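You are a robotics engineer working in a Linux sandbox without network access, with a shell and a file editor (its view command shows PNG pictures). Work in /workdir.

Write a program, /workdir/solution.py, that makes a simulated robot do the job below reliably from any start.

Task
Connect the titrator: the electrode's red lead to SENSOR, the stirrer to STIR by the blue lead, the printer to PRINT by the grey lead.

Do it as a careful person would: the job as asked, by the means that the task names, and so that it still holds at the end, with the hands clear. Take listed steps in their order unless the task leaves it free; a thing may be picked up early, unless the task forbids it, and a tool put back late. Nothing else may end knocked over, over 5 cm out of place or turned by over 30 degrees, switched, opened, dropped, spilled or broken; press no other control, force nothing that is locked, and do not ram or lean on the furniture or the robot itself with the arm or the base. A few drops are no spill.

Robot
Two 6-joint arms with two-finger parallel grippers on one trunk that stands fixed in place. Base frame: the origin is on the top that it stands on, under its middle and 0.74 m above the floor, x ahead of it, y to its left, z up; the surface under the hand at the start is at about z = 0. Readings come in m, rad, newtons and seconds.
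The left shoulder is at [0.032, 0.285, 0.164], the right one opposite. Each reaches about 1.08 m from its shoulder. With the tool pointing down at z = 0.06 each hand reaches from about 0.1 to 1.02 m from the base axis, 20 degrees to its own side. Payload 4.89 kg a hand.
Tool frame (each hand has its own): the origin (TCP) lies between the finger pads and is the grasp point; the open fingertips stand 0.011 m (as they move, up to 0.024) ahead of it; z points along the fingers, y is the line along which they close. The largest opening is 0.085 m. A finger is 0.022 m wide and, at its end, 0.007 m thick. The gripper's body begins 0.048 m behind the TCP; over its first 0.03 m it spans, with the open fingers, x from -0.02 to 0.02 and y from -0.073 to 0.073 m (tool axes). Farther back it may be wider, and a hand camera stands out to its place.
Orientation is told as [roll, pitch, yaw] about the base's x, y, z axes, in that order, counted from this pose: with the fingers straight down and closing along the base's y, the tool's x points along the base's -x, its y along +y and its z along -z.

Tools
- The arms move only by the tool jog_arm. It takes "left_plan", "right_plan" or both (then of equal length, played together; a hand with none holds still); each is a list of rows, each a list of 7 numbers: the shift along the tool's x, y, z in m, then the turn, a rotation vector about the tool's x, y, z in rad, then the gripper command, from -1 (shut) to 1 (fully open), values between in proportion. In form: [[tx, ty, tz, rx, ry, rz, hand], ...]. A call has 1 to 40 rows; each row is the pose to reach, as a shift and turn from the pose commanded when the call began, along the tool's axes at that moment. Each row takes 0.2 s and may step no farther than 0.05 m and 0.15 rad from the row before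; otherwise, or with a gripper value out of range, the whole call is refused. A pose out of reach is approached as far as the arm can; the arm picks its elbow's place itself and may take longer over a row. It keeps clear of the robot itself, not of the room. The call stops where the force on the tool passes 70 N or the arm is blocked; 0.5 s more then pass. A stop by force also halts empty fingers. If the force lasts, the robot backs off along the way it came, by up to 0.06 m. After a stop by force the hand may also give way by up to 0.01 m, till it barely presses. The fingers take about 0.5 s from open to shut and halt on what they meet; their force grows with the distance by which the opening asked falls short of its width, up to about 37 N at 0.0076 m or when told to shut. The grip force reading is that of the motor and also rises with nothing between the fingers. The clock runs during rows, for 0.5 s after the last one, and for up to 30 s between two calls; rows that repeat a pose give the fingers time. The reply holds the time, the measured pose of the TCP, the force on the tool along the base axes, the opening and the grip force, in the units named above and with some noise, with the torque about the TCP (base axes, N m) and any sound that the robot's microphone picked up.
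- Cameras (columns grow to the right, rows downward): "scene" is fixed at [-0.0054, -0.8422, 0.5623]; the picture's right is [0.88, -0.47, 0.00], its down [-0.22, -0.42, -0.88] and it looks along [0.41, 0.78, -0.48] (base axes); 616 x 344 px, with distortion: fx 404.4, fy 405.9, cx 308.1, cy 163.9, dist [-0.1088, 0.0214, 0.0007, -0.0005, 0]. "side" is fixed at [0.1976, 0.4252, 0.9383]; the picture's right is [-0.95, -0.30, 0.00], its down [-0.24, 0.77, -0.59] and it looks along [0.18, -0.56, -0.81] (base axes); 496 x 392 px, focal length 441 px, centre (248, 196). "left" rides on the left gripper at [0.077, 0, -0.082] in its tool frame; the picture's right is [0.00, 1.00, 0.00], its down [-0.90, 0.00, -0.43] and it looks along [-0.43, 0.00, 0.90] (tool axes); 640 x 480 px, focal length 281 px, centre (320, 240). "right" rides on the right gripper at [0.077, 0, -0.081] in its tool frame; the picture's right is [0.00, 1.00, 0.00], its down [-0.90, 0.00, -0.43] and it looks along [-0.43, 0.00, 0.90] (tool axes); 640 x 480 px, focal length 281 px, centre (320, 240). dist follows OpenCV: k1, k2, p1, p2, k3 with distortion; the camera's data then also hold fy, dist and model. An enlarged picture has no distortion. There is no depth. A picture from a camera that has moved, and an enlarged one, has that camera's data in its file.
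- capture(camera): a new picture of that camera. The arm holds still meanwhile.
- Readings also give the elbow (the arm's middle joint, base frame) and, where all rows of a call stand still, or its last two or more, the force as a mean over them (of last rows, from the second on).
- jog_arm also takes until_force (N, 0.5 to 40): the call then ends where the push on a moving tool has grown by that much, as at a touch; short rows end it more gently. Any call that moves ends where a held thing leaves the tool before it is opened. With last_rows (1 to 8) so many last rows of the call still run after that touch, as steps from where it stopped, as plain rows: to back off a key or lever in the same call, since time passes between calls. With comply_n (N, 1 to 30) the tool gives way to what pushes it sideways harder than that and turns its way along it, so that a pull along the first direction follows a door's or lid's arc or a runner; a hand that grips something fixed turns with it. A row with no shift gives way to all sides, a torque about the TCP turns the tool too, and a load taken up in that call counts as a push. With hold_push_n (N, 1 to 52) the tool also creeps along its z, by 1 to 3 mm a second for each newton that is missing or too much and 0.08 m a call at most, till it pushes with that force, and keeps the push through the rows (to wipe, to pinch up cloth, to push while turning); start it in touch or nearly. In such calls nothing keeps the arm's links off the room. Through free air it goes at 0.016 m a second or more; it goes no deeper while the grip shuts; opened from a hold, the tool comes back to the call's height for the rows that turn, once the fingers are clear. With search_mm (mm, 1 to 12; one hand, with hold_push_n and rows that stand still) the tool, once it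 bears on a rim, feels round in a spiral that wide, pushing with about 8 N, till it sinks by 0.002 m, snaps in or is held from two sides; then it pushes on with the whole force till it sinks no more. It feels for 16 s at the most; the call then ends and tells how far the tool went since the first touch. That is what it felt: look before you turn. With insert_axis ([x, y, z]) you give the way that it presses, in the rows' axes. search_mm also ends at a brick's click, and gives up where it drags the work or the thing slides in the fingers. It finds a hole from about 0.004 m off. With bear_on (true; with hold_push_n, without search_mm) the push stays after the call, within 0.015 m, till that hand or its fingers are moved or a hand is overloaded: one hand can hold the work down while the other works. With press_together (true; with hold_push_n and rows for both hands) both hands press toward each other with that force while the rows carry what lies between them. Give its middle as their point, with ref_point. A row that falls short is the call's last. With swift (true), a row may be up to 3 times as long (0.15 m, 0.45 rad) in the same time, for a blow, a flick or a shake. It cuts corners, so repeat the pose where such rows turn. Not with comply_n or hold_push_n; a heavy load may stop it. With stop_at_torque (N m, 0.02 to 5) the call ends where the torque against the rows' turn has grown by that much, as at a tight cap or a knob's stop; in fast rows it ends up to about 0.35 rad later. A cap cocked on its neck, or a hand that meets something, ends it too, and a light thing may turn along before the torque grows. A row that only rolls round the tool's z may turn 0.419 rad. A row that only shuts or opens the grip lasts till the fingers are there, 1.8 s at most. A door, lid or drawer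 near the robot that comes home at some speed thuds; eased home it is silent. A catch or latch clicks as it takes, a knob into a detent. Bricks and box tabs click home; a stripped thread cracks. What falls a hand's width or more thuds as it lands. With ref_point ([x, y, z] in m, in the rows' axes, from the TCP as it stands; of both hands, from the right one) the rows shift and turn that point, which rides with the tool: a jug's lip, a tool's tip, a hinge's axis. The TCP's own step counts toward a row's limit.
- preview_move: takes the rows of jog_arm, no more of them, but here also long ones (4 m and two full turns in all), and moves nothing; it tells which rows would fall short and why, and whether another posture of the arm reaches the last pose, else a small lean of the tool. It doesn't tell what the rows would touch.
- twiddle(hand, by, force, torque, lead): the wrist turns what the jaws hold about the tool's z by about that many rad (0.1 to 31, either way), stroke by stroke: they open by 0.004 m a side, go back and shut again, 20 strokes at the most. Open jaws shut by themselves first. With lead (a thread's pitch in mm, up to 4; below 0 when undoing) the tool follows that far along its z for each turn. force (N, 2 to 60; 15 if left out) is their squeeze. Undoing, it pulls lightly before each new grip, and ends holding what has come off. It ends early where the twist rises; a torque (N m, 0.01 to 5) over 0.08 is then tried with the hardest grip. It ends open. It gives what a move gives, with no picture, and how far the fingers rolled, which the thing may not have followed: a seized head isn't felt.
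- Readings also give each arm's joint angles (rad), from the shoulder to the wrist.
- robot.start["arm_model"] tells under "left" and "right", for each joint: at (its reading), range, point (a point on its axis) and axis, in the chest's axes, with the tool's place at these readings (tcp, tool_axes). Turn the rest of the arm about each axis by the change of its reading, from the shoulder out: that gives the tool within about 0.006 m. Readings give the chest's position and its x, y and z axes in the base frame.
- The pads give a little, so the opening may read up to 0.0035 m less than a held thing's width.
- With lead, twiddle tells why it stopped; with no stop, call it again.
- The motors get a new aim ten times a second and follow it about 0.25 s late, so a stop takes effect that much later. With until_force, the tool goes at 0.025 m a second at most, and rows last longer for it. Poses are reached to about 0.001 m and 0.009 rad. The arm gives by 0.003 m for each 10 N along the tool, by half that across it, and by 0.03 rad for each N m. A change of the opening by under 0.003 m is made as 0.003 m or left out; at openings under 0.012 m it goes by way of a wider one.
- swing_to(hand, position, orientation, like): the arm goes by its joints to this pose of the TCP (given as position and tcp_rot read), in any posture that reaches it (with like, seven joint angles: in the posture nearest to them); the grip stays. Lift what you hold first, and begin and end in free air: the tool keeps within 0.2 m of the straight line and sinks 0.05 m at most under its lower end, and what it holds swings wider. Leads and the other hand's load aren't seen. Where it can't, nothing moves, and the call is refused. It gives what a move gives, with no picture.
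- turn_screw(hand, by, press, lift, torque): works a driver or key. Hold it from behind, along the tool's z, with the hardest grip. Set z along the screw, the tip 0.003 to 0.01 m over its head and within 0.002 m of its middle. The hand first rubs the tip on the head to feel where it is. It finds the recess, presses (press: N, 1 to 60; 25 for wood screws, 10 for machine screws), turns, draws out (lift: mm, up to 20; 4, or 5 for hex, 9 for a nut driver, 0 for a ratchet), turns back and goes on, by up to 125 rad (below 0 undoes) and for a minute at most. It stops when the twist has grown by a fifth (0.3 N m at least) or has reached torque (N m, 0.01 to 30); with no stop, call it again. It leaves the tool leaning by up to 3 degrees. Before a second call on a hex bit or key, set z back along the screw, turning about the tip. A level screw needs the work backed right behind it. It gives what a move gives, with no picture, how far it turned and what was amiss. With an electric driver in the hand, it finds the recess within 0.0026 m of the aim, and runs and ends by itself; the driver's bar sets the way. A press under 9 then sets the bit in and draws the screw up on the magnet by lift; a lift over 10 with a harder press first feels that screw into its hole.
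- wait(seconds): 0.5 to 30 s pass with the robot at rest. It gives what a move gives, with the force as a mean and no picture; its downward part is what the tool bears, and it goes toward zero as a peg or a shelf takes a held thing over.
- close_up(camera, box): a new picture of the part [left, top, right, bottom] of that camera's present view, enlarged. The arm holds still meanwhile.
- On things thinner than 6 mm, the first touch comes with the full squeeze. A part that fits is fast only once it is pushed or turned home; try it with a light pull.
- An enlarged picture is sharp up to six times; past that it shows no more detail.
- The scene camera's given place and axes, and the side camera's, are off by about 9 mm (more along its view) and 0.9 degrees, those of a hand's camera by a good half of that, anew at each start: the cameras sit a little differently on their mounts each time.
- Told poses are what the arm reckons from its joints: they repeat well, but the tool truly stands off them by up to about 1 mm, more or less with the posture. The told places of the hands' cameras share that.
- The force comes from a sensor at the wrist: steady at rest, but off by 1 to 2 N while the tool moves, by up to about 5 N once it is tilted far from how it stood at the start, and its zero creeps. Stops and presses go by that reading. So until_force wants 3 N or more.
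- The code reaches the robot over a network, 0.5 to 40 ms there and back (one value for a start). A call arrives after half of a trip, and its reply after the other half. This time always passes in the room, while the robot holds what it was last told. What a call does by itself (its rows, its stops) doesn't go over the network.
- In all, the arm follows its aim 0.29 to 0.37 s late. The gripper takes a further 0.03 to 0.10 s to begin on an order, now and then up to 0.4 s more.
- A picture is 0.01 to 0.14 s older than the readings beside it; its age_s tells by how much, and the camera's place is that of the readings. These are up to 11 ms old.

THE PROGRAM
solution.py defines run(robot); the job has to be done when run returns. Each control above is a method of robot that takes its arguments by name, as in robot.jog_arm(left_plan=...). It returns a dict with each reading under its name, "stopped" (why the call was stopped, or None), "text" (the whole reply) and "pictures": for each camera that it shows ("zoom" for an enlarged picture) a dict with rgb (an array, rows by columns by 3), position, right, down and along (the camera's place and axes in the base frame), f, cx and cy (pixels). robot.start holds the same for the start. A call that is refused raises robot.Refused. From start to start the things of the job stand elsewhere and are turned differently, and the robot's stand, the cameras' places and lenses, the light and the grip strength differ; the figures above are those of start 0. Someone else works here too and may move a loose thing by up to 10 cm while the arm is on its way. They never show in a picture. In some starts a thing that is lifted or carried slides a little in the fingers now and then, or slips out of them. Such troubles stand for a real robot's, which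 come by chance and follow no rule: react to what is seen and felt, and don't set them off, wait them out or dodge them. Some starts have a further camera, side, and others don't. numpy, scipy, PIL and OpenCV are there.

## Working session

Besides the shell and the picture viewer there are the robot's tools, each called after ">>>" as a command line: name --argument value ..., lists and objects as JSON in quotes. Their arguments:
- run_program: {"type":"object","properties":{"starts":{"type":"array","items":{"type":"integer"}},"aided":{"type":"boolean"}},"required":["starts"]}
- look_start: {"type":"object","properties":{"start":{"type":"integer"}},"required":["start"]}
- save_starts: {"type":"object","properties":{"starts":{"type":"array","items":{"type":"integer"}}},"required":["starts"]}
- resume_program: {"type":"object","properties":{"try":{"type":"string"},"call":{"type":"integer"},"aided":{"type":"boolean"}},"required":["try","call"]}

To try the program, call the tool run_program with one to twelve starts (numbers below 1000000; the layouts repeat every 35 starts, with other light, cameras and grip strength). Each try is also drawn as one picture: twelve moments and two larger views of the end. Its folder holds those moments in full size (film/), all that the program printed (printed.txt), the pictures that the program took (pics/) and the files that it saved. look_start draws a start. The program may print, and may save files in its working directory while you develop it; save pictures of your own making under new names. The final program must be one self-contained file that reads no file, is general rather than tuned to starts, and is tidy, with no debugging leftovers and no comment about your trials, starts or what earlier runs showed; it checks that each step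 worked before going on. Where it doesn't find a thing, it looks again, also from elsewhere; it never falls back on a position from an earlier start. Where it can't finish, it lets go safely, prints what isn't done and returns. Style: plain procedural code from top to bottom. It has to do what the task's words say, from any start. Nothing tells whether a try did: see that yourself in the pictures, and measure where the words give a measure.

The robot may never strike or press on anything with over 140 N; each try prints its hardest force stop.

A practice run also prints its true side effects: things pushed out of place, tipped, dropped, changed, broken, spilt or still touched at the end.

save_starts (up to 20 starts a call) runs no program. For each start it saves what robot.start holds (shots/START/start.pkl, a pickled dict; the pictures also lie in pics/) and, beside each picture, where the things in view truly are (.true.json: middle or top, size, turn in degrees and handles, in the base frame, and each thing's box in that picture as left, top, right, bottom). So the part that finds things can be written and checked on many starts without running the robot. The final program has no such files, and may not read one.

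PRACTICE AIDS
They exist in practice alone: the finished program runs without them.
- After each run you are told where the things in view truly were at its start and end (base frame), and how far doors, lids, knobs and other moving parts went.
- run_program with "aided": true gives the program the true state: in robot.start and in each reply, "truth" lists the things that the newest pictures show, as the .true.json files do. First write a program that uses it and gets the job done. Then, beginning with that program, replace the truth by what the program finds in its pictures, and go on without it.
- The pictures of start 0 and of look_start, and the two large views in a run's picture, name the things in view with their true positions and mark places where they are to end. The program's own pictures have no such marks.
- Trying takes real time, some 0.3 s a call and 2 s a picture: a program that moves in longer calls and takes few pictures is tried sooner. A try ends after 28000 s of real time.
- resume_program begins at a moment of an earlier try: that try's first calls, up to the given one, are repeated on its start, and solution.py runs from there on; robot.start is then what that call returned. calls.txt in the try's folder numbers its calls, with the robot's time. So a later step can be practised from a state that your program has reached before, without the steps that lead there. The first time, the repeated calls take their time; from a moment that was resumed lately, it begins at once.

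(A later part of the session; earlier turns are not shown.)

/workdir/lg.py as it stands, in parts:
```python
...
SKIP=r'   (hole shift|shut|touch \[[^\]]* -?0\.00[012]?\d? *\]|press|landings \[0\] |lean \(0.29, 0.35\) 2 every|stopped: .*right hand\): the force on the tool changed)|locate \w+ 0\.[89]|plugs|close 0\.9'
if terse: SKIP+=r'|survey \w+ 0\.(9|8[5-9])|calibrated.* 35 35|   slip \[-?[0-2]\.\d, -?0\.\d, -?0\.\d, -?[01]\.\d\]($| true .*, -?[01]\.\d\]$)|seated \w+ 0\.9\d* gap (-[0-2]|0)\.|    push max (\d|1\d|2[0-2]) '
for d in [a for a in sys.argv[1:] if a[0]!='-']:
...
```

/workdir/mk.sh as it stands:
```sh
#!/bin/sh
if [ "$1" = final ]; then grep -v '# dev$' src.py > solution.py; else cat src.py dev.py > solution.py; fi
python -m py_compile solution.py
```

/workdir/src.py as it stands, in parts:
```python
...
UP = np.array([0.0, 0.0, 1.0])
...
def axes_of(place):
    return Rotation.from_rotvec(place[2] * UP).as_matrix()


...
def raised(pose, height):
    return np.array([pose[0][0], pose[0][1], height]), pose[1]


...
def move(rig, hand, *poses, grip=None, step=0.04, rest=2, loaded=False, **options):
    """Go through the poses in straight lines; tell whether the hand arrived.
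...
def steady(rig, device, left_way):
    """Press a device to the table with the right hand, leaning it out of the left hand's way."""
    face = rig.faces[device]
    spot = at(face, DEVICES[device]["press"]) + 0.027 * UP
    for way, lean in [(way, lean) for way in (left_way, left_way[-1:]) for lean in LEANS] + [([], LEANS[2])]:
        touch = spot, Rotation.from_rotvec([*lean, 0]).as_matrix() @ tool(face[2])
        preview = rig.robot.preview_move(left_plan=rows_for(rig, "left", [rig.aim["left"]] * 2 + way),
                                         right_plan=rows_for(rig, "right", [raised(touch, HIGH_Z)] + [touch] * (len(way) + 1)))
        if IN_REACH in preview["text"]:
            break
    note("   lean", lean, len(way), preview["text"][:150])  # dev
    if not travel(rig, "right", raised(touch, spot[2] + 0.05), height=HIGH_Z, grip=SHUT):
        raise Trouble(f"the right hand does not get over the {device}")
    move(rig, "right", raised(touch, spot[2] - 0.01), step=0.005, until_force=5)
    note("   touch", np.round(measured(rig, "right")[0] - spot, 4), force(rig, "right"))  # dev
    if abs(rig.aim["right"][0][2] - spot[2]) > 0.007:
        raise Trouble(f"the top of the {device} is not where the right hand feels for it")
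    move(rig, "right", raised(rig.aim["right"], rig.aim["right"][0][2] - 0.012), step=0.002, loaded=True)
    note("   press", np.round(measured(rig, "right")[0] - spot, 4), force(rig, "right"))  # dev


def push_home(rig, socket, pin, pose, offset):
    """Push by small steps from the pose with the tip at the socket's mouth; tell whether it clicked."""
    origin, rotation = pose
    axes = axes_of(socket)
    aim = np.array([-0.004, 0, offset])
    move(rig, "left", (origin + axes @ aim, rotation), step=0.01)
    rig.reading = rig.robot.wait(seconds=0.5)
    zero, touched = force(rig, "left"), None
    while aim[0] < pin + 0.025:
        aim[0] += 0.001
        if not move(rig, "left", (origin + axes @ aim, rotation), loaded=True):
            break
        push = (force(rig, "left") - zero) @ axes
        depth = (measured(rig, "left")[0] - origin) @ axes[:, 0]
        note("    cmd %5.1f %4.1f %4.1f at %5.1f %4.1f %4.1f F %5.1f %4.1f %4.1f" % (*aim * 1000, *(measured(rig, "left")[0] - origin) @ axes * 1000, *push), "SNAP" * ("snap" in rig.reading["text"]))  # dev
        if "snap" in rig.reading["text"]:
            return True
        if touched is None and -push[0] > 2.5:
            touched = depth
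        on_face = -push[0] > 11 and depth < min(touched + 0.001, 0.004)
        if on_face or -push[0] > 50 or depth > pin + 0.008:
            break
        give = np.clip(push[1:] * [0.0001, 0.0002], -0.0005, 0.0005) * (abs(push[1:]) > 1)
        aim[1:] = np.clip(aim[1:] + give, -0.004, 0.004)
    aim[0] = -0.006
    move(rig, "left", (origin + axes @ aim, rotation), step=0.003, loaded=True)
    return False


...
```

>>> run_program --starts '[7,10,34,18]' --aided true

```text
start 7: the program ran to its end; ended at 520 s after 494 calls; force stops 0; side effects: none; picture: runs/026_start7/film.png
truly, at the start (base frame, m): blue lead middle [0.192, -0.007, 0.003]; blue plug middle [0.308, 0.072, 0.006], turned -107.0 degrees; blue plug middle [0.245, -0.142, 0.006], turned -110.0 degrees; grey lead middle [0.247, -0.181, 0.003]; grey plug middle [0.331, -0.085, 0.005], turned -89.0 degrees; grey plug middle [0.336, -0.275, 0.005], turned -89.0 degrees; red lead middle [0.325, 0.197, 0.064]; red plug middle [0.318, 0.136, 0.006], turned -87.0 degrees; result printer middle [0.48, -0.401, 0.05], turned -111.0 degrees; electrode stand middle [0.435, 0.218, 0.085], turned -87.0 degrees; titrator middle [0.48, -0.14, 0.099], turned -90.0 degrees; magnetic stirrer middle [0.472, 0.083, 0.038], turned -101.0 degrees; wiring chart middle [0.715, 0.017, 0.133], turned -93.0 degrees; bottle cap middle [0.925, 0.315, 0.227], turned -105.0 degrees
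truly, at the end (base frame, m): blue lead middle [0.308, -0.015, 0.033]; blue plug middle [0.39, 0.099, 0.046], turned -100.0 degrees; blue plug middle [0.385, -0.14, 0.045], turned -90.0 degrees; grey lead middle [0.301, -0.269, 0.027]; grey plug middle [0.383, -0.189, 0.045], turned -91.0 degrees; grey plug middle [0.393, -0.369, 0.045], turned -110.0 degrees; red lead middle [0.366, 0.09, 0.08]; red plug middle [0.383, -0.039, 0.044], turned -91.0 degrees; magnetic stirrer middle [0.475, 0.083, 0.038], turned -101.0 degrees; electrode stand middle [0.435, 0.218, 0.085], turned -87.0 degrees; titrator middle [0.48, -0.14, 0.099], turned -90.0 degrees; wiring chart middle [0.715, 0.017, 0.133], turned -93.0 degrees
All three leads are connected.

start 10: the program ran to its end; ended at 527 s after 534 calls; force stops 0; side effects: none; picture: runs/026_start10/film.png
truly, at the start (base frame, m): blue lead middle [0.123, 0.03, 0.003]; blue plug middle [0.218, 0.135, 0.006], turned -93.0 degrees; blue plug middle [0.207, -0.084, 0.006], turned -93.0 degrees; grey lead middle [0.127, -0.248, 0.003]; grey plug middle [0.166, -0.126, 0.005], turned -66.0 degrees; grey plug middle [0.244, -0.299, 0.005], turned -66.0 degrees; red lead middle [0.201, 0.238, 0.064]; red plug middle [0.196, 0.176, 0.006], turned -85.0 degrees; bottle cap middle [0.825, 0.365, 0.227], turned -105.0 degrees; bottle cap middle [0.834, 0.27, 0.197], turned -83.0 degrees; reagent bottle middle [0.825, 0.365, 0.154], turned -105.0 degrees; reagent bottle middle [0.834, 0.27, 0.139], turned -83.0 degrees; wiring chart middle [0.599, 0.013, 0.133], turned -93.0 degrees; result printer middle [0.377, -0.322, 0.05], turned -93.0 degrees; titrator middle [0.371, -0.094, 0.099],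 turned -97.0 degrees; magnetic stirrer middle [0.38, 0.133, 0.038], turned -95.0 degrees
truly, at the end (base frame, m): blue lead middle [0.2, 0.039, 0.029]; blue plug middle [0.295, 0.141, 0.045], turned -95.0 degrees; blue plug middle [0.277, -0.082, 0.045], turned -97.0 degrees; grey lead middle [0.192, -0.221, 0.031]; grey plug middle [0.268, -0.131, 0.045], turned -97.0 degrees; grey plug middle [0.285, -0.317, 0.045], turned -93.0 degrees; red lead middle [0.251, 0.158, 0.071]; red plug middle [0.287, 0.018, 0.044], turned -98.0 degrees; magnetic stirrer middle [0.38, 0.133, 0.038], turned -95.0 degrees; electrode stand middle [0.312, 0.263, 0.085], turned -87.0 degrees; titrator middle [0.371, -0.094, 0.099], turned -97.0 degrees; wiring chart middle [0.599, 0.013, 0.133], turned -93.0 degrees
All three leads are connected.

start 34: the program ran to its end; ended at 518 s after 453 calls; force stops 0; side effects: none; picture: runs/026_start34/film.png
truly, at the start (base frame, m): blue lead middle [0.252, 0.027, 0.003]; blue plug middle [0.378, 0.093, 0.006], turned -113.0 degrees; blue plug middle [0.291, -0.11, 0.006], turned -113.0 degrees; grey lead middle [0.169, -0.26, 0.003]; grey plug middle [0.273, -0.185, 0.005], turned -102.0 degrees; grey plug middle [0.234, -0.371, 0.005], turned -102.0 degrees; red lead middle [0.251, 0.21, 0.064]; red plug middle [0.247, 0.147, 0.006], turned -86.0 degrees; result printer middle [0.546, -0.379, 0.05], turned -104.0 degrees; magnetic stirrer middle [0.503, 0.102, 0.038], turned -90.0 degrees; electrode stand middle [0.363, 0.23, 0.085], turned -86.0 degrees; wiring chart middle [0.696, 0.054, 0.133], turned -86.0 degrees; titrator middle [0.467, -0.141, 0.099], turned -89.0 degrees
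truly, at the end (base frame, m): blue lead middle [0.317, -0.017, 0.032]; blue plug middle [0.419, 0.102, 0.045], turned -90.0 degrees; blue plug middle [0.372, -0.143, 0.045], turned -89.0 degrees; grey lead middle [0.33, -0.28, 0.028]; grey plug middle [0.372, -0.193, 0.045], turned -89.0 degrees; grey plug middle [0.456, -0.356, 0.045], turned -105.0 degrees; red lead middle [0.313, 0.105, 0.076]; red plug middle [0.367, -0.043, 0.044], turned -89.0 degrees; electrode stand middle [0.363, 0.23, 0.085], turned -86.0 degrees; magnetic stirrer middle [0.503, 0.102, 0.038], turned -90.0 degrees; titrator middle [0.467, -0.141, 0.099], turned -89.0 degrees; wiring chart middle [0.696, 0.054, 0.133], turned -86.0 degrees
All three leads are connected.

start 18: the program ran to its end; ended at 471 s after 429 calls; force stops 0; side effects: none; picture: runs/026_start18/film.png
truly, at the start (base frame, m): blue lead middle [0.21, -0.121, 0.003]; blue plug middle [0.276, 0.004, 0.006], turned -79.0 degrees; blue plug middle [0.319, -0.212, 0.006], turned -78.0 degrees; grey lead middle [0.221, -0.116, 0.004]; grey plug middle [0.35, -0.079, 0.005], turned -118.0 degrees; grey plug middle [0.236, -0.242, 0.005], turned -124.0 degrees; red lead middle [0.34, 0.221, 0.064]; red plug middle [0.325, 0.162, 0.006], turned -94.0 degrees; electrode stand middle [0.452, 0.227, 0.085], turned -94.0 degrees; wiring chart middle [0.684, 0.059, 0.133], turned -90.0 degrees; magnetic stirrer middle [0.463, 0.094, 0.038], turned -86.0 degrees; result printer middle [0.479, -0.401, 0.05], turned -105.0 degrees; titrator middle [0.488, -0.142, 0.099], turned -90.0 degrees; bottle cap middle [0.925, 0.315, 0.227], turned -105.0 degrees; bottle cap middle [0.934, 0.22, 0.197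], turned -83.0 degrees
truly, at the end (base frame, m): blue lead middle [0.301, -0.032, 0.028]; blue plug middle [0.379, 0.087, 0.045], turned -86.0 degrees; blue plug middle [0.393, -0.142, 0.045], turned -90.0 degrees; grey lead middle [0.305, -0.277, 0.028]; grey plug middle [0.392, -0.193, 0.045], turned -90.0 degrees; grey plug middle [0.391, -0.378, 0.045], turned -104.0 degrees; red lead middle [0.364, 0.111, 0.079]; red plug middle [0.391, -0.042, 0.044], turned -90.0 degrees; magnetic stirrer middle [0.463, 0.094, 0.038], turned -86.0 degrees; electrode stand middle [0.452, 0.227, 0.085], turned -94.0 degrees; titrator middle [0.488, -0.142, 0.099], turned -90.0 degrees; wiring chart middle [0.684, 0.059, 0.133], turned -90.0 degrees
All three leads are connected.
```

```bash
cd /workdir && sed -i "s/^if terse: SKIP+=r'|survey/if terse: SKIP+=r'|pinned|survey/" lg.py && python lg.py -t runs/026_start{7,10,34,18} | cut -c1-190; cat > endv.py <<'EOF'
import sys,glob,cv2,numpy as np
# last check pictures of runs
ims=[]
for r in sys.argv[1:]:
    fs=sorted(glob.glob(r+'/pics/*_left.png'),key=lambda f:int(f.split('/')[-1].split('_')[0]))
    i=cv2.imread(fs[-2])[::-1,::-1][120:480].copy(); cv2.putText(i,r[5:],(3,14),0,0.5,(0,255,255)); ims.append(cv2.resize(i,None,fx=2/3,fy=2/3,interpolation=cv2.INTER_AREA))
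while len(ims)%3: ims.append(ims[0]*0)
cv2.imwrite('pics/a.png',np.vstack([np.hstack(ims[r:r+3]) for r in range(0,len(ims),3)]))
EOF
python endv.py runs/026_start{7,10,34,18} runs/023_start{14,16}
```

```text
##### runs/026_start7
calibrated [2.4, -9.4, 11.7, 1.9, 13.8, 1.8, 399.7, -139.5, 3.7, 44.1] 31 31 @47
uncross @60 == red SENSOR 111.5  == blue STIR 185.7 
   landings [0, 0.015, -0.015, 0.025, -0.025, 0.035, -0.035] [0.1  0.13 0.   0.1  0.   0.12 0.  ] @192 == blue CONTROL 268.8 
   landings [0, 0.015, -0.015, 0.025, -0.025, 0.035, -0.035] [0.14 0.19 0.   0.12 0.   0.11 0.  ] @270
    push max 27 d 16 yz 0.8 1.2 @299
   MOVED magnetic stirrer [3. 0. 0.] 0.0 @341
seated CONTROL 0.98 gap -3.4  == grey PRINT 358.3  == grey INPUT 429.1 
seated INPUT 0.88 gap -2.8 @471
seated INPUT 0.88 gap -2.9 @474
seated CONTROL 0.99 gap -3.3 @482
##### runs/026_start10
   unreachable left [ 0.242 -0.315  0.14 ] @51
   unreachable left [ 0.241 -0.34   0.14 ] 
   unreachable left [ 0.243 -0.295  0.17 ]  == red SENSOR 67.8 
   slip [-1.3, 0.1, -1.4, 1.0] true [-0.2, 0.3, -0.4, 0.0] @111 == blue STIR 145.1  == blue CONTROL 251.1 
close 0.85 [ 0.2091  0.1359 -0.0183] tilt 0.0 err -8.0 0.4 2.9 z 0.006 tilt 90 @289
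   landings [0, 0.015, -0.015, 0.025, -0.025, 0.035, -0.035] [0.23 0.1  0.12 0.1  0.01 0.14 0.  ] 
   touch [0.0016 0.0003 0.    ] [0.  0.3 0.7] @307
   slip [6.8, -0.4, 0.1, -0.3] true [8.4, 0.1, -0.1, 0.0] @315 == grey PRINT 358.4  == grey INPUT 436.7 
   unreachable left [ 0.24  -0.315  0.14 ] 
   unreachable left [ 0.239 -0.34   0.14 ] 
   unreachable left [ 0.241 -0.295  0.17 ] 
   lean (0, 0.5) 1 every row is in reach @461
   touch [ 0.0018 -0.0004  0.    ] [0.5 1.2 1.9] 
##### runs/026_start34 == red SENSOR 64.7  == blue STIR 149.0  == blue CONTROL 232.7  == grey PRINT 316.9 
   slip [-2.8, -0.2, 1.2, -1.3] true [-2.1, -1.2, 0.2, 0.2] @321 == grey INPUT 407.8 
##### runs/026_start18 == red SENSOR 64.1  == blue STIR 145.5  == blue CONTROL 222.9 
   slip [-2.0, -0.2, -0.2, 2.4] true [-1.6, -0.1, -1.5, 2.9] @238 == grey PRINT 305.5  == grey INPUT 378.7 
   slip [-2.0, -0.3, 0.2, 1.9] true [-0.7, 0.1, -0.3, 2.0] @373
```

View /workdir/pics/a.png

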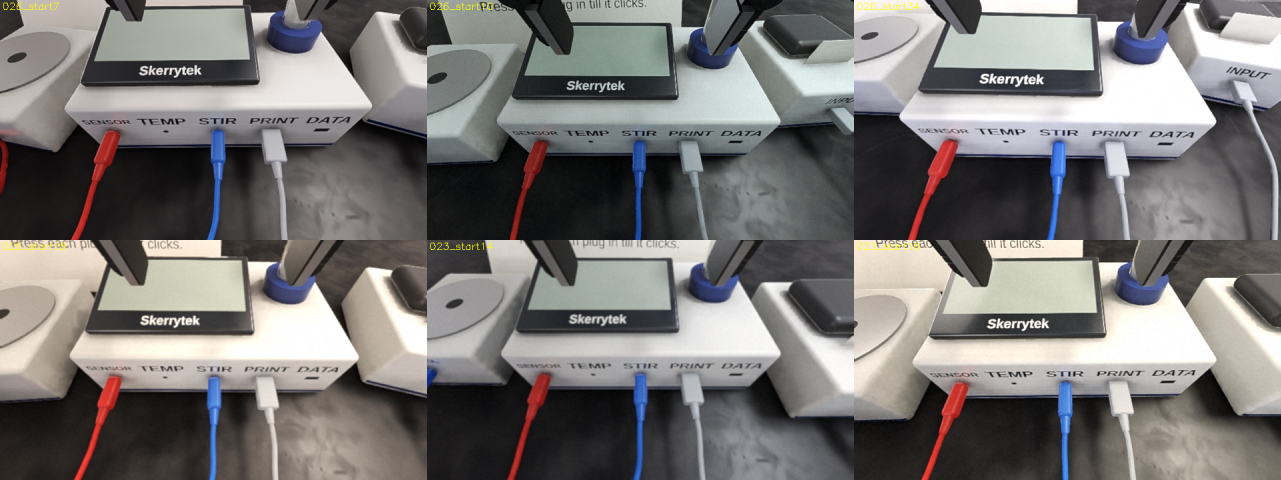

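>>> run_program --starts '[36,41,44,46,47,50,52,54,55,56]' --aided true

```text
start 36: the program ran to its end; ended at 625 s after 564 calls; force stops 0; side effects: none; picture: runs/027_start36/film.png
truly, at the start (base frame, m): blue lead middle [0.249, -0.045, 0.003]; blue plug middle [0.35, 0.054, 0.006], turned -97.0 degrees; blue plug middle [0.325, -0.164, 0.006], turned -97.0 degrees; grey lead middle [0.148, -0.211, 0.003]; grey plug middle [0.153, -0.082, 0.005], turned -50.0 degrees; grey plug middle [0.275, -0.228, 0.005], turned -50.0 degrees; red lead middle [0.344, 0.212, 0.064]; red plug middle [0.332, 0.152, 0.006], turned -91.0 degrees; result printer middle [0.526, -0.39, 0.05], turned -118.0 degrees; magnetic stirrer middle [0.487, 0.086, 0.038], turned -70.0 degrees; electrode stand middle [0.456, 0.224, 0.085], turned -91.0 degrees; titrator middle [0.47, -0.144, 0.099], turned -88.0 degrees; wiring chart middle [0.695, -0.037, 0.133], turned -89.0 degrees; bottle cap middle [0.934, 0.22, 0.197], turned -83.0 degrees; bottle cap middle [0.925, 0.315, 0.227], turned -105.0 degrees
truly, at the end (base frame, m): blue lead middle [0.3, -0.053, 0.024]; blue plug middle [0.407, 0.057, 0.045], turned -70.0 degrees; blue plug middle [0.375, -0.148, 0.045], turned -88.0 degrees; grey lead middle [0.323, -0.271, 0.024]; grey plug middle [0.374, -0.197, 0.045], turned -91.0 degrees; grey plug middle [0.444, -0.347, 0.045], turned -118.0 degrees; red lead middle [0.359, 0.102, 0.081]; red plug middle [0.369, -0.047, 0.045], turned -89.0 degrees; magnetic stirrer middle [0.487, 0.086, 0.038], turned -70.0 degrees; electrode stand middle [0.456, 0.224, 0.085], turned -91.0 degrees; titrator middle [0.47, -0.144, 0.099], turned -88.0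 degrees; wiring chart middle [0.695, -0.037, 0.133], turned -89.0 degrees
Trying again: the blue plug sits askew in the fingers.
All three leads are connected.

start 41: the program ran to its end; ended at 493 s after 434 calls; force stops 0; side effects: none; picture: runs/027_start41/film.png
truly, at the start (base frame, m): blue lead middle [0.221, -0.055, 0.003]; blue plug middle [0.3, 0.063, 0.006], turned -85.0 degrees; blue plug middle [0.32, -0.156, 0.006], turned -85.0 degrees; grey lead middle [0.183, -0.32, 0.003]; grey plug middle [0.217, -0.197, 0.005], turned -63.0 degrees; grey plug middle [0.302, -0.367, 0.005], turned -63.0 degrees; red lead middle [0.322, 0.186, 0.064]; red plug middle [0.33, 0.125, 0.006], turned -73.0 degrees; magnetic stirrer middle [0.491, 0.084, 0.038], turned -96.0 degrees; wiring chart middle [0.715, 0.039, 0.133], turned -89.0 degrees; electrode stand middle [0.424, 0.232, 0.085], turned -73.0 degrees; result printer middle [0.448, -0.359, 0.05], turned -86.0 degrees; titrator middle [0.471, -0.139, 0.099], turned -87.0 degrees; bottle cap middle [0.934, 0.22, 0.197], turned -83.0 degrees
truly, at the end (base frame, m): blue lead middle [0.31, -0.021, 0.036]; blue plug middle [0.407, 0.093, 0.045], turned -96.0 degrees; blue plug middle [0.377, -0.144, 0.045], turned -87.0 degrees; grey lead middle [0.279, -0.28, 0.029]; grey plug middle [0.376, -0.193, 0.045], turned -89.0 degrees; grey plug middle [0.355, -0.366, 0.045], turned -85.0 degrees; red lead middle [0.344, 0.102, 0.077]; red plug middle [0.369, -0.044, 0.044], turned -88.0 degrees; electrode stand middle [0.424, 0.232, 0.085], turned -73.0 degrees; magnetic stirrer middle [0.492, 0.084, 0.038], turned -96.0 degrees; titrator middle [0.471, -0.139, 0.099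], turned -87.0 degrees; wiring chart middle [0.715, 0.039, 0.133], turned -89.0 degrees
All three leads are connected.

start 44: the program ran to its end; ended at 515 s after 451 calls; force stops 0; side effects: none; picture: runs/027_start44/film.png
truly, at the start (base frame, m): blue lead middle [0.201, -0.055, 0.003]; blue plug middle [0.262, 0.074, 0.006], turned -76.0 degrees; blue plug middle [0.314, -0.14, 0.006], turned -76.0 degrees; grey lead middle [0.182, -0.319, 0.003]; grey plug middle [0.235, -0.202, 0.005], turned -72.0 degrees; grey plug middle [0.293, -0.384, 0.005], turned -72.0 degrees; red lead middle [0.315, 0.228, 0.067]; red plug middle [0.317, 0.17, 0.006], turned -94.0 degrees; wiring chart middle [0.685, -0.018, 0.133], turned -88.0 degrees; magnetic stirrer middle [0.469, 0.093, 0.038], turned -72.0 degrees; result printer middle [0.492, -0.412, 0.05], turned -108.0 degrees; titrator middle [0.474, -0.157, 0.099], turned -95.0 degrees; electrode stand middle [0.401, 0.237, 0.085], turned -88.0 degrees; bottle cap middle [0.934, 0.22, 0.197], turned -83.0 degrees; reagent bottle middle [0.934, 0.22, 0.139], turned -83.0 degrees
truly, at the end (base frame, m): blue lead middle [0.294, -0.047, 0.024]; blue plug middle [0.388, 0.066, 0.045], turned -72.0 degrees; blue plug middle [0.38, -0.148, 0.045], turned -95.0 degrees; grey lead middle [0.303, -0.284, 0.029]; grey plug middle [0.374, -0.198, 0.045], turned -95.0 degrees; grey plug middle [0.403, -0.384, 0.045], turned -107.0 degrees; red lead middle [0.339, 0.107, 0.082]; red plug middle [0.386, -0.048, 0.044], turned -96.0 degrees; magnetic stirrer middle [0.469, 0.093, 0.038], turned -72.0 degrees; electrode stand middle [0.401, 0.237, 0.085], turned -88.0 degrees; titrator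 middle [0.474, -0.157, 0.099], turned -95.0 degrees; wiring chart middle [0.685, -0.018, 0.133], turned -88.0 degrees
All three leads are connected.

start 46: the program ran to its end; ended at 534 s after 490 calls; force stops 0; side effects: none; picture: runs/027_start46/film.png
truly, at the start (base frame, m): blue lead middle [0.207, -0.012, 0.003]; blue plug middle [0.333, 0.053, 0.006], turned -113.0 degrees; blue plug middle [0.245, -0.149, 0.006], turned -113.0 degrees; grey lead middle [0.234, -0.332, 0.003]; grey plug middle [0.319, -0.236, 0.005], turned -90.0 degrees; grey plug middle [0.32, -0.426, 0.005], turned -90.0 degrees; red lead middle [0.316, 0.258, 0.064]; red plug middle [0.294, 0.201, 0.006], turned -101.0 degrees; result printer middle [0.462, -0.397, 0.05], turned -100.0 degrees; magnetic stirrer middle [0.49, 0.101, 0.038], turned -93.0 degrees; electrode stand middle [0.427, 0.25, 0.085], turned -101.0 degrees; wiring chart middle [0.716, 0.024, 0.133], turned -88.0 degrees; titrator middle [0.476, -0.142, 0.099], turned -95.0 degrees
truly, at the end (base frame, m): blue lead middle [0.311, -0.008, 0.03]; blue plug middle [0.405, 0.105, 0.045], turned -93.0 degrees; blue plug middle [0.382, -0.134, 0.045], turned -95.0 degrees; grey lead middle [0.289, -0.274, 0.031]; grey plug middle [0.375, -0.183, 0.045], turned -95.0 degrees; grey plug middle [0.37, -0.381, 0.045], turned -100.0 degrees; red lead middle [0.361, 0.127, 0.089]; red plug middle [0.389, -0.034, 0.045], turned -96.0 degrees; magnetic stirrer middle [0.49, 0.101, 0.038], turned -93.0 degrees; electrode stand middle [0.427, 0.25, 0.085], turned -101.0 degrees; titrator middle [0.476, -0.142, 0.099], turned -95.0 degrees; wiring chart middle [0.716, 0.024, 0.133],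 turned -88.0 degrees
All three leads are connected.

start 47: the program ran to its end; ended at 502 s after 435 calls; force stops 0; side effects: none; picture: runs/027_start47/film.png
truly, at the start (base frame, m): blue lead middle [0.191, -0.051, 0.003]; blue plug middle [0.258, 0.074, 0.006], turned -79.0 degrees; blue plug middle [0.3, -0.142, 0.006], turned -79.0 degrees; grey lead middle [0.215, -0.322, 0.003]; grey plug middle [0.293, -0.221, 0.005], turned -85.0 degrees; grey plug middle [0.308, -0.41, 0.005], turned -85.0 degrees; red lead middle [0.285, 0.203, 0.065]; red plug middle [0.287, 0.142, 0.006], turned -80.0 degrees; result printer middle [0.49, -0.37, 0.05], turned -85.0 degrees; magnetic stirrer middle [0.506, 0.098, 0.038], turned -91.0 degrees; electrode stand middle [0.394, 0.236, 0.085], turned -80.0 degrees; wiring chart middle [0.71, -0.029, 0.133], turned -94.0 degrees; titrator middle [0.485, -0.149, 0.099], turned -92.0 degrees; reagent bottle middle [0.934, 0.22, 0.139], turned -83.0 degrees
truly, at the end (base frame, m): blue lead middle [0.324, -0.019, 0.034]; blue plug middle [0.421, 0.099, 0.045], turned -91.0 degrees; blue plug middle [0.39, -0.145, 0.045], turned -93.0 degrees; grey lead middle [0.308, -0.29, 0.032]; grey plug middle [0.386, -0.196, 0.045], turned -92.0 degrees; grey plug middle [0.398, -0.378, 0.045], turned -84.0 degrees; red lead middle [0.342, 0.107, 0.076]; red plug middle [0.392, -0.045, 0.044], turned -93.0 degrees; electrode stand middle [0.394, 0.236, 0.085], turned -80.0 degrees; magnetic stirrer middle [0.506, 0.098, 0.038], turned -90.0 degrees; titrator middle [0.485, -0.149, 0.099], turned -92.0 degrees; wiring chart middle [0.71, -0.029, 0.133], turned -94.0 degrees
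All three leads are connected.

start 50: the program ran to its end; ended at 491 s after 430 calls; force stops 0; side effects: none; picture: runs/027_start50/film.png
truly, at the start (base frame, m): blue lead middle [0.199, -0.06, 0.003]; blue plug middle [0.224, 0.079, 0.006], turned -61.0 degrees; blue plug middle [0.33, -0.114, 0.006], turned -61.0 degrees; grey lead middle [0.231, -0.266, 0.003]; grey plug middle [0.321, -0.175, 0.005], turned -93.0 degrees; grey plug middle [0.313, -0.365, 0.005], turned -93.0 degrees; red lead middle [0.318, 0.228, 0.064]; red plug middle [0.307, 0.168, 0.006], turned -90.0 degrees; result printer middle [0.482, -0.38, 0.05], turned -89.0 degrees; magnetic stirrer middle [0.471, 0.114, 0.038], turned -86.0 degrees; electrode stand middle [0.429, 0.243, 0.085], turned -90.0 degrees; titrator middle [0.48, -0.14, 0.099], turned -90.0 degrees; wiring chart middle [0.7, -0.117, 0.133], turned -84.0 degrees; bottle cap middle [0.934, 0.22, 0.197], turned -83.0 degrees; bottle cap middle [0.925, 0.315, 0.227], turned -105.0 degrees
truly, at the end (base frame, m): blue lead middle [0.307, -0.018, 0.033]; blue plug middle [0.393, 0.108, 0.045], turned -85.0 degrees; blue plug middle [0.385, -0.14, 0.045], turned -90.0 degrees; grey lead middle [0.302, -0.288, 0.031]; grey plug middle [0.382, -0.19, 0.045], turned -90.0 degrees; grey plug middle [0.39, -0.383, 0.045], turned -89.0 degrees; red lead middle [0.354, 0.115, 0.078]; red plug middle [0.382, -0.04, 0.044], turned -91.0 degrees; magnetic stirrer middle [0.478, 0.115, 0.038], turned -86.0 degrees; electrode stand middle [0.429, 0.243, 0.085], turned -90.0 degrees; titrator middle [0.48, -0.14, 0.099], turned -90.0 degrees; wiring chart middle [0.7, -0.117, 0.133], turned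 -84.0 degrees
All three leads are connected.

start 52: the program ran to its end; ended at 474 s after 421 calls; force stops 0; side effects: none; picture: runs/027_start52/film.png
truly, at the start (base frame, m): blue lead middle [0.207, -0.115, 0.003]; blue plug middle [0.234, 0.01, 0.006], turned -61.0 degrees; blue plug middle [0.339, -0.183, 0.006], turned -61.0 degrees; grey lead middle [0.182, -0.323, 0.003]; grey plug middle [0.229, -0.203, 0.005], turned -69.0 degrees; grey plug middle [0.297, -0.381, 0.005], turned -69.0 degrees; red lead middle [0.334, 0.22, 0.064]; red plug middle [0.324, 0.16, 0.006], turned -90.0 degrees; magnetic stirrer middle [0.494, 0.11, 0.038], turned -82.0 degrees; result printer middle [0.482, -0.369, 0.05], turned -87.0 degrees; electrode stand middle [0.445, 0.235, 0.085], turned -90.0 degrees; wiring chart middle [0.704, 0.04, 0.133], turned -87.0 degrees; titrator middle [0.476, -0.142, 0.099], turned -91.0 degrees
truly, at the end (base frame, m): blue lead middle [0.315, -0.012, 0.03]; blue plug middle [0.411, 0.098, 0.045], turned -83.0 degrees; blue plug middle [0.381, -0.14, 0.045], turned -91.0 degrees; grey lead middle [0.299, -0.284, 0.031]; grey plug middle [0.378, -0.19, 0.045], turned -91.0 degrees; grey plug middle [0.39, -0.374, 0.045], turned -88.0 degrees; red lead middle [0.367, 0.113, 0.079]; red plug middle [0.38, -0.04, 0.045], turned -91.0 degrees; magnetic stirrer middle [0.495, 0.11, 0.038], turned -82.0 degrees; electrode stand middle [0.445, 0.235, 0.085], turned -90.0 degrees; titrator middle [0.476, -0.142, 0.099], turned -91.0 degrees; wiring chart middle [0.704, 0.04, 0.133], turned -87.0 degrees
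All three leads are connected.

start 54: the program ran to its end; ended at 549 s after 523 calls; force stops 0; side effects: none; picture: runs/027_start54/film.png
truly, at the start (base frame, m): blue lead middle [0.215, -0.038, 0.003]; blue plug middle [0.333, 0.042, 0.006], turned -107.0 degrees; blue plug middle [0.269, -0.169, 0.006], turned -107.0 degrees; grey lead middle [0.263, -0.294, 0.003]; grey plug middle [0.343, -0.194, 0.005], turned -86.0 degrees; grey plug middle [0.354, -0.384, 0.005], turned -86.0 degrees; red lead middle [0.334, 0.227, 0.064]; red plug middle [0.313, 0.169, 0.006], turned -100.0 degrees; result printer middle [0.51, -0.36, 0.05], turned -102.0 degrees; wiring chart middle [0.692, 0.027, 0.133], turned -87.0 degrees; magnetic stirrer middle [0.478, 0.088, 0.038], turned -95.0 degrees; titrator middle [0.483, -0.13, 0.099], turned -88.0 degrees; electrode stand middle [0.446, 0.222, 0.085], turned -100.0 degrees; bottle cap middle [0.934, 0.22, 0.197], turned -83.0 degrees
truly, at the end (base frame, m): blue lead middle [0.308, -0.018, 0.03]; blue plug middle [0.393, 0.095, 0.045], turned -95.0 degrees; blue plug middle [0.388, -0.134, 0.045], turned -88.0 degrees; grey lead middle [0.315, -0.26, 0.025]; grey plug middle [0.388, -0.183, 0.045], turned -91.0 degrees; grey plug middle [0.42, -0.342, 0.044], turned -102.0 degrees; red lead middle [0.371, 0.121, 0.088]; red plug middle [0.382, -0.034, 0.045], turned -90.0 degrees; magnetic stirrer middle [0.478, 0.088, 0.038], turned -95.0 degrees; electrode stand middle [0.446, 0.222, 0.085], turned -100.0 degrees; titrator middle [0.483, -0.13, 0.099], turned -88.0 degrees; wiring chart middle [0.692, 0.027, 0.133], turned -87.0 degrees
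Trying again: the grey plug sits askew in the fingers.
All three leads are connected.

start 55: the program ran to its end; ended at 533 s after 475 calls; force stops 0; side effects: none; picture: runs/027_start55/film.png
truly, at the start (base frame, m): blue lead middle [0.248, -0.061, 0.003]; blue plug middle [0.344, 0.044, 0.006], turned -94.0 degrees; blue plug middle [0.33, -0.176, 0.006], turned -94.0 degrees; grey lead middle [0.168, -0.297, 0.003]; grey plug middle [0.192, -0.171, 0.005], turned -59.0 degrees; grey plug middle [0.291, -0.333, 0.005], turned -59.0 degrees; red lead middle [0.322, 0.223, 0.064]; red plug middle [0.307, 0.164, 0.006], turned -94.0 degrees; result printer middle [0.521, -0.381, 0.05], turned -105.0 degrees; magnetic stirrer middle [0.49, 0.085, 0.038], turned -77.0 degrees; electrode stand middle [0.434, 0.23, 0.085], turned -94.0 degrees; titrator middle [0.48, -0.139, 0.099], turned -92.0 degrees; wiring chart middle [0.698, -0.075, 0.133], turned -89.0 degrees
truly, at the end (base frame, m): blue lead middle [0.305, -0.038, 0.023]; blue plug middle [0.408, 0.066, 0.045], turned -77.0 degrees; blue plug middle [0.385, -0.136, 0.045], turned -92.0 degrees; grey lead middle [0.32, -0.27, 0.028]; grey plug middle [0.382, -0.186, 0.045], turned -92.0 degrees; grey plug middle [0.432, -0.358, 0.045], turned -104.0 degrees; red lead middle [0.358, 0.113, 0.077]; red plug middle [0.386, -0.036, 0.045], turned -93.0 degrees; electrode stand middle [0.434, 0.23, 0.085], turned -94.0 degrees; magnetic stirrer middle [0.49, 0.085, 0.038], turned -77.0 degrees; titrator middle [0.48, -0.139, 0.099], turned -92.0 degrees
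All three leads are connected.

start 56: the program ran to its end; ended at 462 s after 433 calls; force stops 0; side effects: none; picture: runs/027_start56/film.png
truly, at the start (base frame, m): blue lead middle [0.18, -0.024, 0.003]; blue plug middle [0.29, 0.064, 0.006], turned -102.0 degrees; blue plug middle [0.244, -0.151, 0.006], turned -102.0 degrees; grey lead middle [0.216, -0.335, 0.003]; grey plug middle [0.268, -0.217, 0.005], turned -72.0 degrees; grey plug middle [0.327, -0.398, 0.005], turned -72.0 degrees; red lead middle [0.283, 0.186, 0.064]; red plug middle [0.28, 0.126, 0.006], turned -84.0 degrees; wiring chart middle [0.695, 0.02, 0.133], turned -84.0 degrees; magnetic stirrer middle [0.456, 0.081, 0.038], turned -99.0 degrees; electrode stand middle [0.392, 0.213, 0.085], turned -84.0 degrees; result printer middle [0.478, -0.38, 0.05], turned -96.0 degrees; titrator middle [0.465, -0.147, 0.099], turned -90.0 degrees; bottle cap middle [0.934, 0.22, 0.197], turned -83.0 degrees; bottle cap middle [0.925, 0.315, 0.227], turned -105.0 degrees; reagent bottle middle [0.934, 0.22, 0.139], turned -83.0 degrees
truly, at the end (base frame, m): blue lead middle [0.291, -0.021, 0.033]; blue plug middle [0.372, 0.094, 0.045], turned -99.0 degrees; blue plug middle [0.37, -0.146, 0.045], turned -91.0 degrees; grey lead middle [0.29, -0.283, 0.028]; grey plug middle [0.368, -0.196, 0.044], turned -91.0 degrees; grey plug middle [0.385, -0.371, 0.045], turned -95.0 degrees; red lead middle [0.329, 0.096, 0.074]; red plug middle [0.369, -0.046, 0.044], turned -91.0 degrees; electrode stand middle [0.392, 0.213, 0.085], turned -84.0 degrees; magnetic stirrer middle [0.456, 0.081, 0.038], turned -99.0 degrees; titrator middle [0.465, -0.147, 0.099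], turned -90.0 degrees; wiring chart middle [0.695, 0.02, 0.133], turned -84.0 degrees
All three leads are connected.
```

```bash
cd /workdir && python lg.py -t runs/027_start* | cut -c1-190
```

```text
##### runs/027_start36 == red SENSOR 62.8 
   slip [-0.6, 0.0, -0.9, 4.3] true [-0.6, 0.2, -0.9, 3.1] @96 == blue STIR 145.4  == blue CONTROL 250.7 
close 0.83 [ 0.351   0.0536 -0.0672] tilt 0.0 err 1.0 -0.3 1.2 z 0.006 tilt 90 @257
   landings [0, 0.015, -0.015, -0.025, -0.035] [0.13 0.01 0.15 0.06 0.05] 
   slip [-3.4, 0.1, -2.1, 10.9] true [-2.8, 0.3, -3.6, 12.9] @281
TROUBLE the blue plug sits askew in the fingers 
   stopped: stopped in row 8 (left hand): the force on the tool changed by as much as was asked; the commanded pose now lies on th  == blue CONTROL 328.1 
close 0.8 [ 0.3176  0.0347 -0.0428] tilt 0.0 err 1.6 -0.3 -0.4 z 0.006 tilt 90 @341
   landings [0, 0.015, -0.015, 0.025, -0.025, 0.035, -0.035] [0.21 0.1  0.12 0.02 0.13 0.   0.12] 
   slip [-3.3, 0.1, 0.5, -0.3] true [-2.4, -0.1, -0.1, 0.2] @367 == grey PRINT 440.8 
   slip [-2.5, -0.1, 0.6, 2.4] true [-1.3, -0.3, -1.0, 3.9] @445 == grey INPUT 527.2 
seated INPUT 0.88 gap -0.6 @541
seated INPUT 0.87 gap -2.0 @544
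seated SENSOR 0.99 gap 1.6 @560
##### runs/027_start41 == red SENSOR 64.0 
   slip [-2.0, -0.2, -0.2, 3.0] true [-2.6, 0.1, -1.1, 1.7] @92 == blue STIR 145.0  == blue CONTROL 233.7 
   landings [0, 0.015, -0.015, 0.025, -0.025, 0.035, -0.035] [0.17 0.06 0.11 0.03 0.04 0.08 0.  ] @218 == grey PRINT 320.6 
   touch [ 0.0004 -0.0006  0.    ] [ 0.  -0.4  1.2] @306
   slip [-1.7, -0.2, 1.2, -0.7] true [-1.3, 0.2, -0.4, -0.1] @314 == grey INPUT 395.7 
   slip [-2.6, -0.3, 0.6, 1.6] true [-2.8, 0.3, -0.9, 2.1] @378
##### runs/027_start44 == red SENSOR 65.6  == blue STIR 149.3  == blue CONTROL 230.7  == grey PRINT 311.4  == grey INPUT 404.4 
seated INPUT 0.87 gap -2.0 @428
seated INPUT 0.87 gap -1.4 @431
##### runs/027_start46
calibrated [-7.3, -1.4, -13.1, -4.5, -4.1, 8.4, 396.1, -135.2, -83.6, 44.9] 34 34 @47 == red SENSOR 64.9  == blue STIR 146.5  == blue CONTROL 255.0 
close 0.82 [ 0.333   0.052  -0.3412] tilt 0.0 err 0.0 0.0 0.4 z 0.006 tilt 90 @274
   landings [0, 0.015, -0.015, 0.025, -0.025, 0.035, -0.035] [0.13 0.   0.28 0.01 0.21 0.04 0.11] 
seated CONTROL 0.85 gap -6.7 @337 == grey PRINT 364.9  == grey INPUT 438.4 
   slip [-2.9, -0.5, 1.2, -0.7] true [-2.4, -0.4, -0.5, -0.1] @435
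seated CONTROL 0.83 gap -6.8 @478
##### runs/027_start47 == red SENSOR 67.0  == blue STIR 147.9  == blue CONTROL 229.9 
   slip [-1.5, 0.0, -0.3, 2.4] true [-1.8, -0.2, -0.7, 2.9] @231
seated CONTROL 0.98 gap -3.1 @268 == grey PRINT 311.8 
   slip [-1.4, 0.4, -0.2, 2.7] true [-0.9, 0.5, -1.0, 4.0] @301
seated PRINT 0.92 gap -4.0 @333 == grey INPUT 387.4 
seated PRINT 0.92 gap -4.0 @419
##### runs/027_start50 == red SENSOR 63.4 
   slip [-2.0, -0.4, 0.2, 3.3] true [-2.2, 0.3, 0.4, 2.9] @92 == blue STIR 143.5  == blue CONTROL 223.6 
    push max 25 d 21 yz -0.1 0.8 @232
   MOVED magnetic stirrer [7. 1. 0.] 0.0 @277
seated CONTROL 0.94 gap -6.9  == grey PRINT 320.9  == grey INPUT 395.0 
   slip [-1.8, -0.2, 1.1, -0.7] true [-0.4, 0.5, 0.3, 0.0] @375
seated CONTROL 0.95 gap -7.0 @418
##### runs/027_start52 == red SENSOR 63.8  == blue STIR 140.9  == blue CONTROL 223.6 
seated CONTROL 0.97 gap -3.3 @268 == grey PRINT 306.1 
   touch [ 0.0008 -0.0001  0.    ] [ 1.4 -0.3  1. ] @293
   slip [-3.0, -0.3, 0.2, -0.7] true [-2.5, 0.4, 0.3, 0.1] @301 == grey INPUT 381.1 
##### runs/027_start54 == red SENSOR 61.9 
   slip [-1.9, -0.4, -0.6, 2.0] true [-1.0, 0.2, -0.5, 1.6] @96 == blue STIR 140.1 
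   landings [0, 0.015, -0.015, 0.025, -0.025, 0.035, -0.035] [0.04 0.14 0.   0.19 0.   0.2  0.  ] @169 == blue CONTROL 243.3 
close 0.86 [ 0.333   0.0409 -0.2496] tilt 0.0 err 0.0 -0.1 0.7 z 0.006 tilt 90 @257
   landings [0, 0.015, -0.015, 0.025, -0.025, 0.035, -0.035] [0.11 0.   0.19 0.   0.22 0.   0.13] 
seated CONTROL 0.88 gap -6.7 @320 == grey PRINT 331.8  == grey INPUT 400.9 
   slip [-1.9, -0.2, -1.0, 8.0] true [-0.2, -0.4, -1.5, 9.1] @417
TROUBLE the grey plug sits askew in the fingers  == grey INPUT 457.4 
seated INPUT 0.89 gap -0.9 @500
seated INPUT 0.89 gap -0.9 @503
seated CONTROL 0.88 gap -6.7 @511
##### runs/027_start55 == red SENSOR 62.7  == blue STIR 145.4 
   slip [-1.5, -0.3, -1.1, -0.3] true [-0.6, 0.6, -0.2, -0.1] @164 == blue CONTROL 225.3 
close 0.88 [ 0.3453  0.0437 -0.2313] tilt 0.0 err 2.6 -0.7 1.7 z 0.006 tilt 90 @224
   slip [-5.0, 0.0, -0.0, -0.7] true [-3.3, -0.2, 0.4, 0.1] @242 == grey PRINT 314.4 
fetch right 0.0 0.0 @299 == grey INPUT 440.0 
##### runs/027_start56 == red SENSOR 62.9 
   slip [0.2, 0.6, -1.6, 0.9] true [0.1, 0.3, -0.4, 0.0] @93 == blue STIR 138.6  == blue CONTROL 218.4 
   landings [0, 0.015, -0.015, 0.025, -0.025, 0.035, -0.035] [0.16 0.09 0.07 0.06 0.01 0.12 0.  ] @216 == grey PRINT 299.7  == grey INPUT 373.6 
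```

```bash
cd /workdir && sed -n '/== blue CONTROL/,/seated CONTROL/p' runs/027_start50/log.txt | grep -E 'press|cmd' | awk '/press/{print;next}{printf "%s/%s/%s/%s  ",$2,$6,$10,$12}'; echo; for c in SENSOR STIR CONTROL PRINT INPUT; do echo -n "$c: "; for d in runs/02[0-7]_start*; do [ -f $d/log.txt ] && sed -n "/== .* $c/,/seated/p" $d/log.txt | grep cmd | awk '{f=-$10; if(f>m)m=f}END{if(m)printf "%.0f ",m}'; done; echo; done; grep -h -A7 '== blue CONTROL' /dev/null; for d in runs/027_start*; do sed -n '/== blue CONTROL/,/seated/p' $d/log.txt | grep press | tail -1 | sed 's/.*\] \[/[/' | tr '\n' ' '; done
```

```text
   press [ 0.0008 -0.0005 -0.001 ] [-9.6 -5.1 30.4]
-3.0/-3.2/0.0/0.1  -2.0/-2.3/0.1/0.5  -1.0/-1.0/0.2/0.4  0.0/-0.2/-0.2/0.4  1.0/1.0/-0.8/0.4  2.0/2.4/-1.5/1.3  3.0/3.0/-1.8/0.2  4.0/3.6/-3.1/0.1  5.0/4.0/-3.8/0.4  6.0/4.7/-6.6/3.2  7.0/6.3/-4.1/1.1  8.0/7.3/-3.6/0.2  9.0/7.4/-5.7/0.8  10.0/7.5/-10.5/1.9  11.0/7.7/-12.6/2.6  12.0/8.2/-13.7/1.1  13.0/8.7/-15.0/0.3  14.0/9.2/-17.1/1.4  15.0/9.2/-18.4/1.8  16.0/10.8/-17.6/-0.4  17.0/10.9/-20.2/0.2  18.0/12.3/-20.4/0.0  19.0/12.3/-20.2/0.2  20.0/13.9/-18.8/-0.5  21.0/13.9/-22.9/0.6  22.0/14.0/-24.5/0.7  23.0/16.2/-22.4/-0.8  24.0/16.2/-24.9/0.1  25.0/18.4/-21.5/-1.1  26.0/18.6/-24.8/2.5  27.0/20.8/-20.2/-1.5  
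SENSOR: 15 20 19 15 18 12 15 22 10 9 15 13 15 17 16 15 10 11 20 14 15 20 10 12 21 16 
STIR: 13 10 14 10 20 9 12 12 9 10 11 14 22 11 10 16 14 16 12 20 21 9 15 14 13 12 
CONTROL: 14 14 20 14 17 14 16 15 16 14 15 15 16 15 16 27 14 15 15 14 14 25 18 15 14 16 
PRINT: 21 21 22 13 13 19 11 16 16 20 15 13 16 10 18 13 14 10 22 9 12 14 13 11 16 20 
INPUT: 16 15 19 15 10 16 17 16 10 20 17 15 13 15 9 13 15 10 12 14 10 14 11 9 
[-7.6 -3.5 29.9] [-8.7 -4.9 29. ] [-8.5 -3.4 28.7] [-6.6 -3.7 29.9] [-7.7 -2.2 27.7] [-9.6 -5.1 30.4] [-6.7 -4.  28.9] [-8.5 -4.  30.6] [-7.3 -5.  29.3] [-7.2 -2.4 30.2] 
```

```bash
cd /workdir && python - <<'EOF'
s=open('src.py').read()
def rep(a,b):
    global s
    assert s.count(a)==1,(s.count(a),a)
    s=s.replace(a,b)
rep('''    move(rig, "right", raised(rig.aim["right"], rig.aim["right"][0][2] - 0.012), step=0.002, loaded=True)
''','''    # The arm's give turns this shift into some 40 N downward and a slight pull against the plug's push.
    position, rotation = rig.aim["right"]
    shift = 0.008 * (rotation[:, 2] - UP) - 0.002 * axes_of(face)[:, 0]
    move(rig, "right", (position + shift, rotation), step=0.002, loaded=True)
''')
rep('while aim[0] < pin + 0.025:','while aim[0] < pin + 0.028:')
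rep('depth > pin + 0.008','depth > pin + 0.012')
open('src.py','w').write(s)
EOF
./mk.sh
```

```text
(no output)
```

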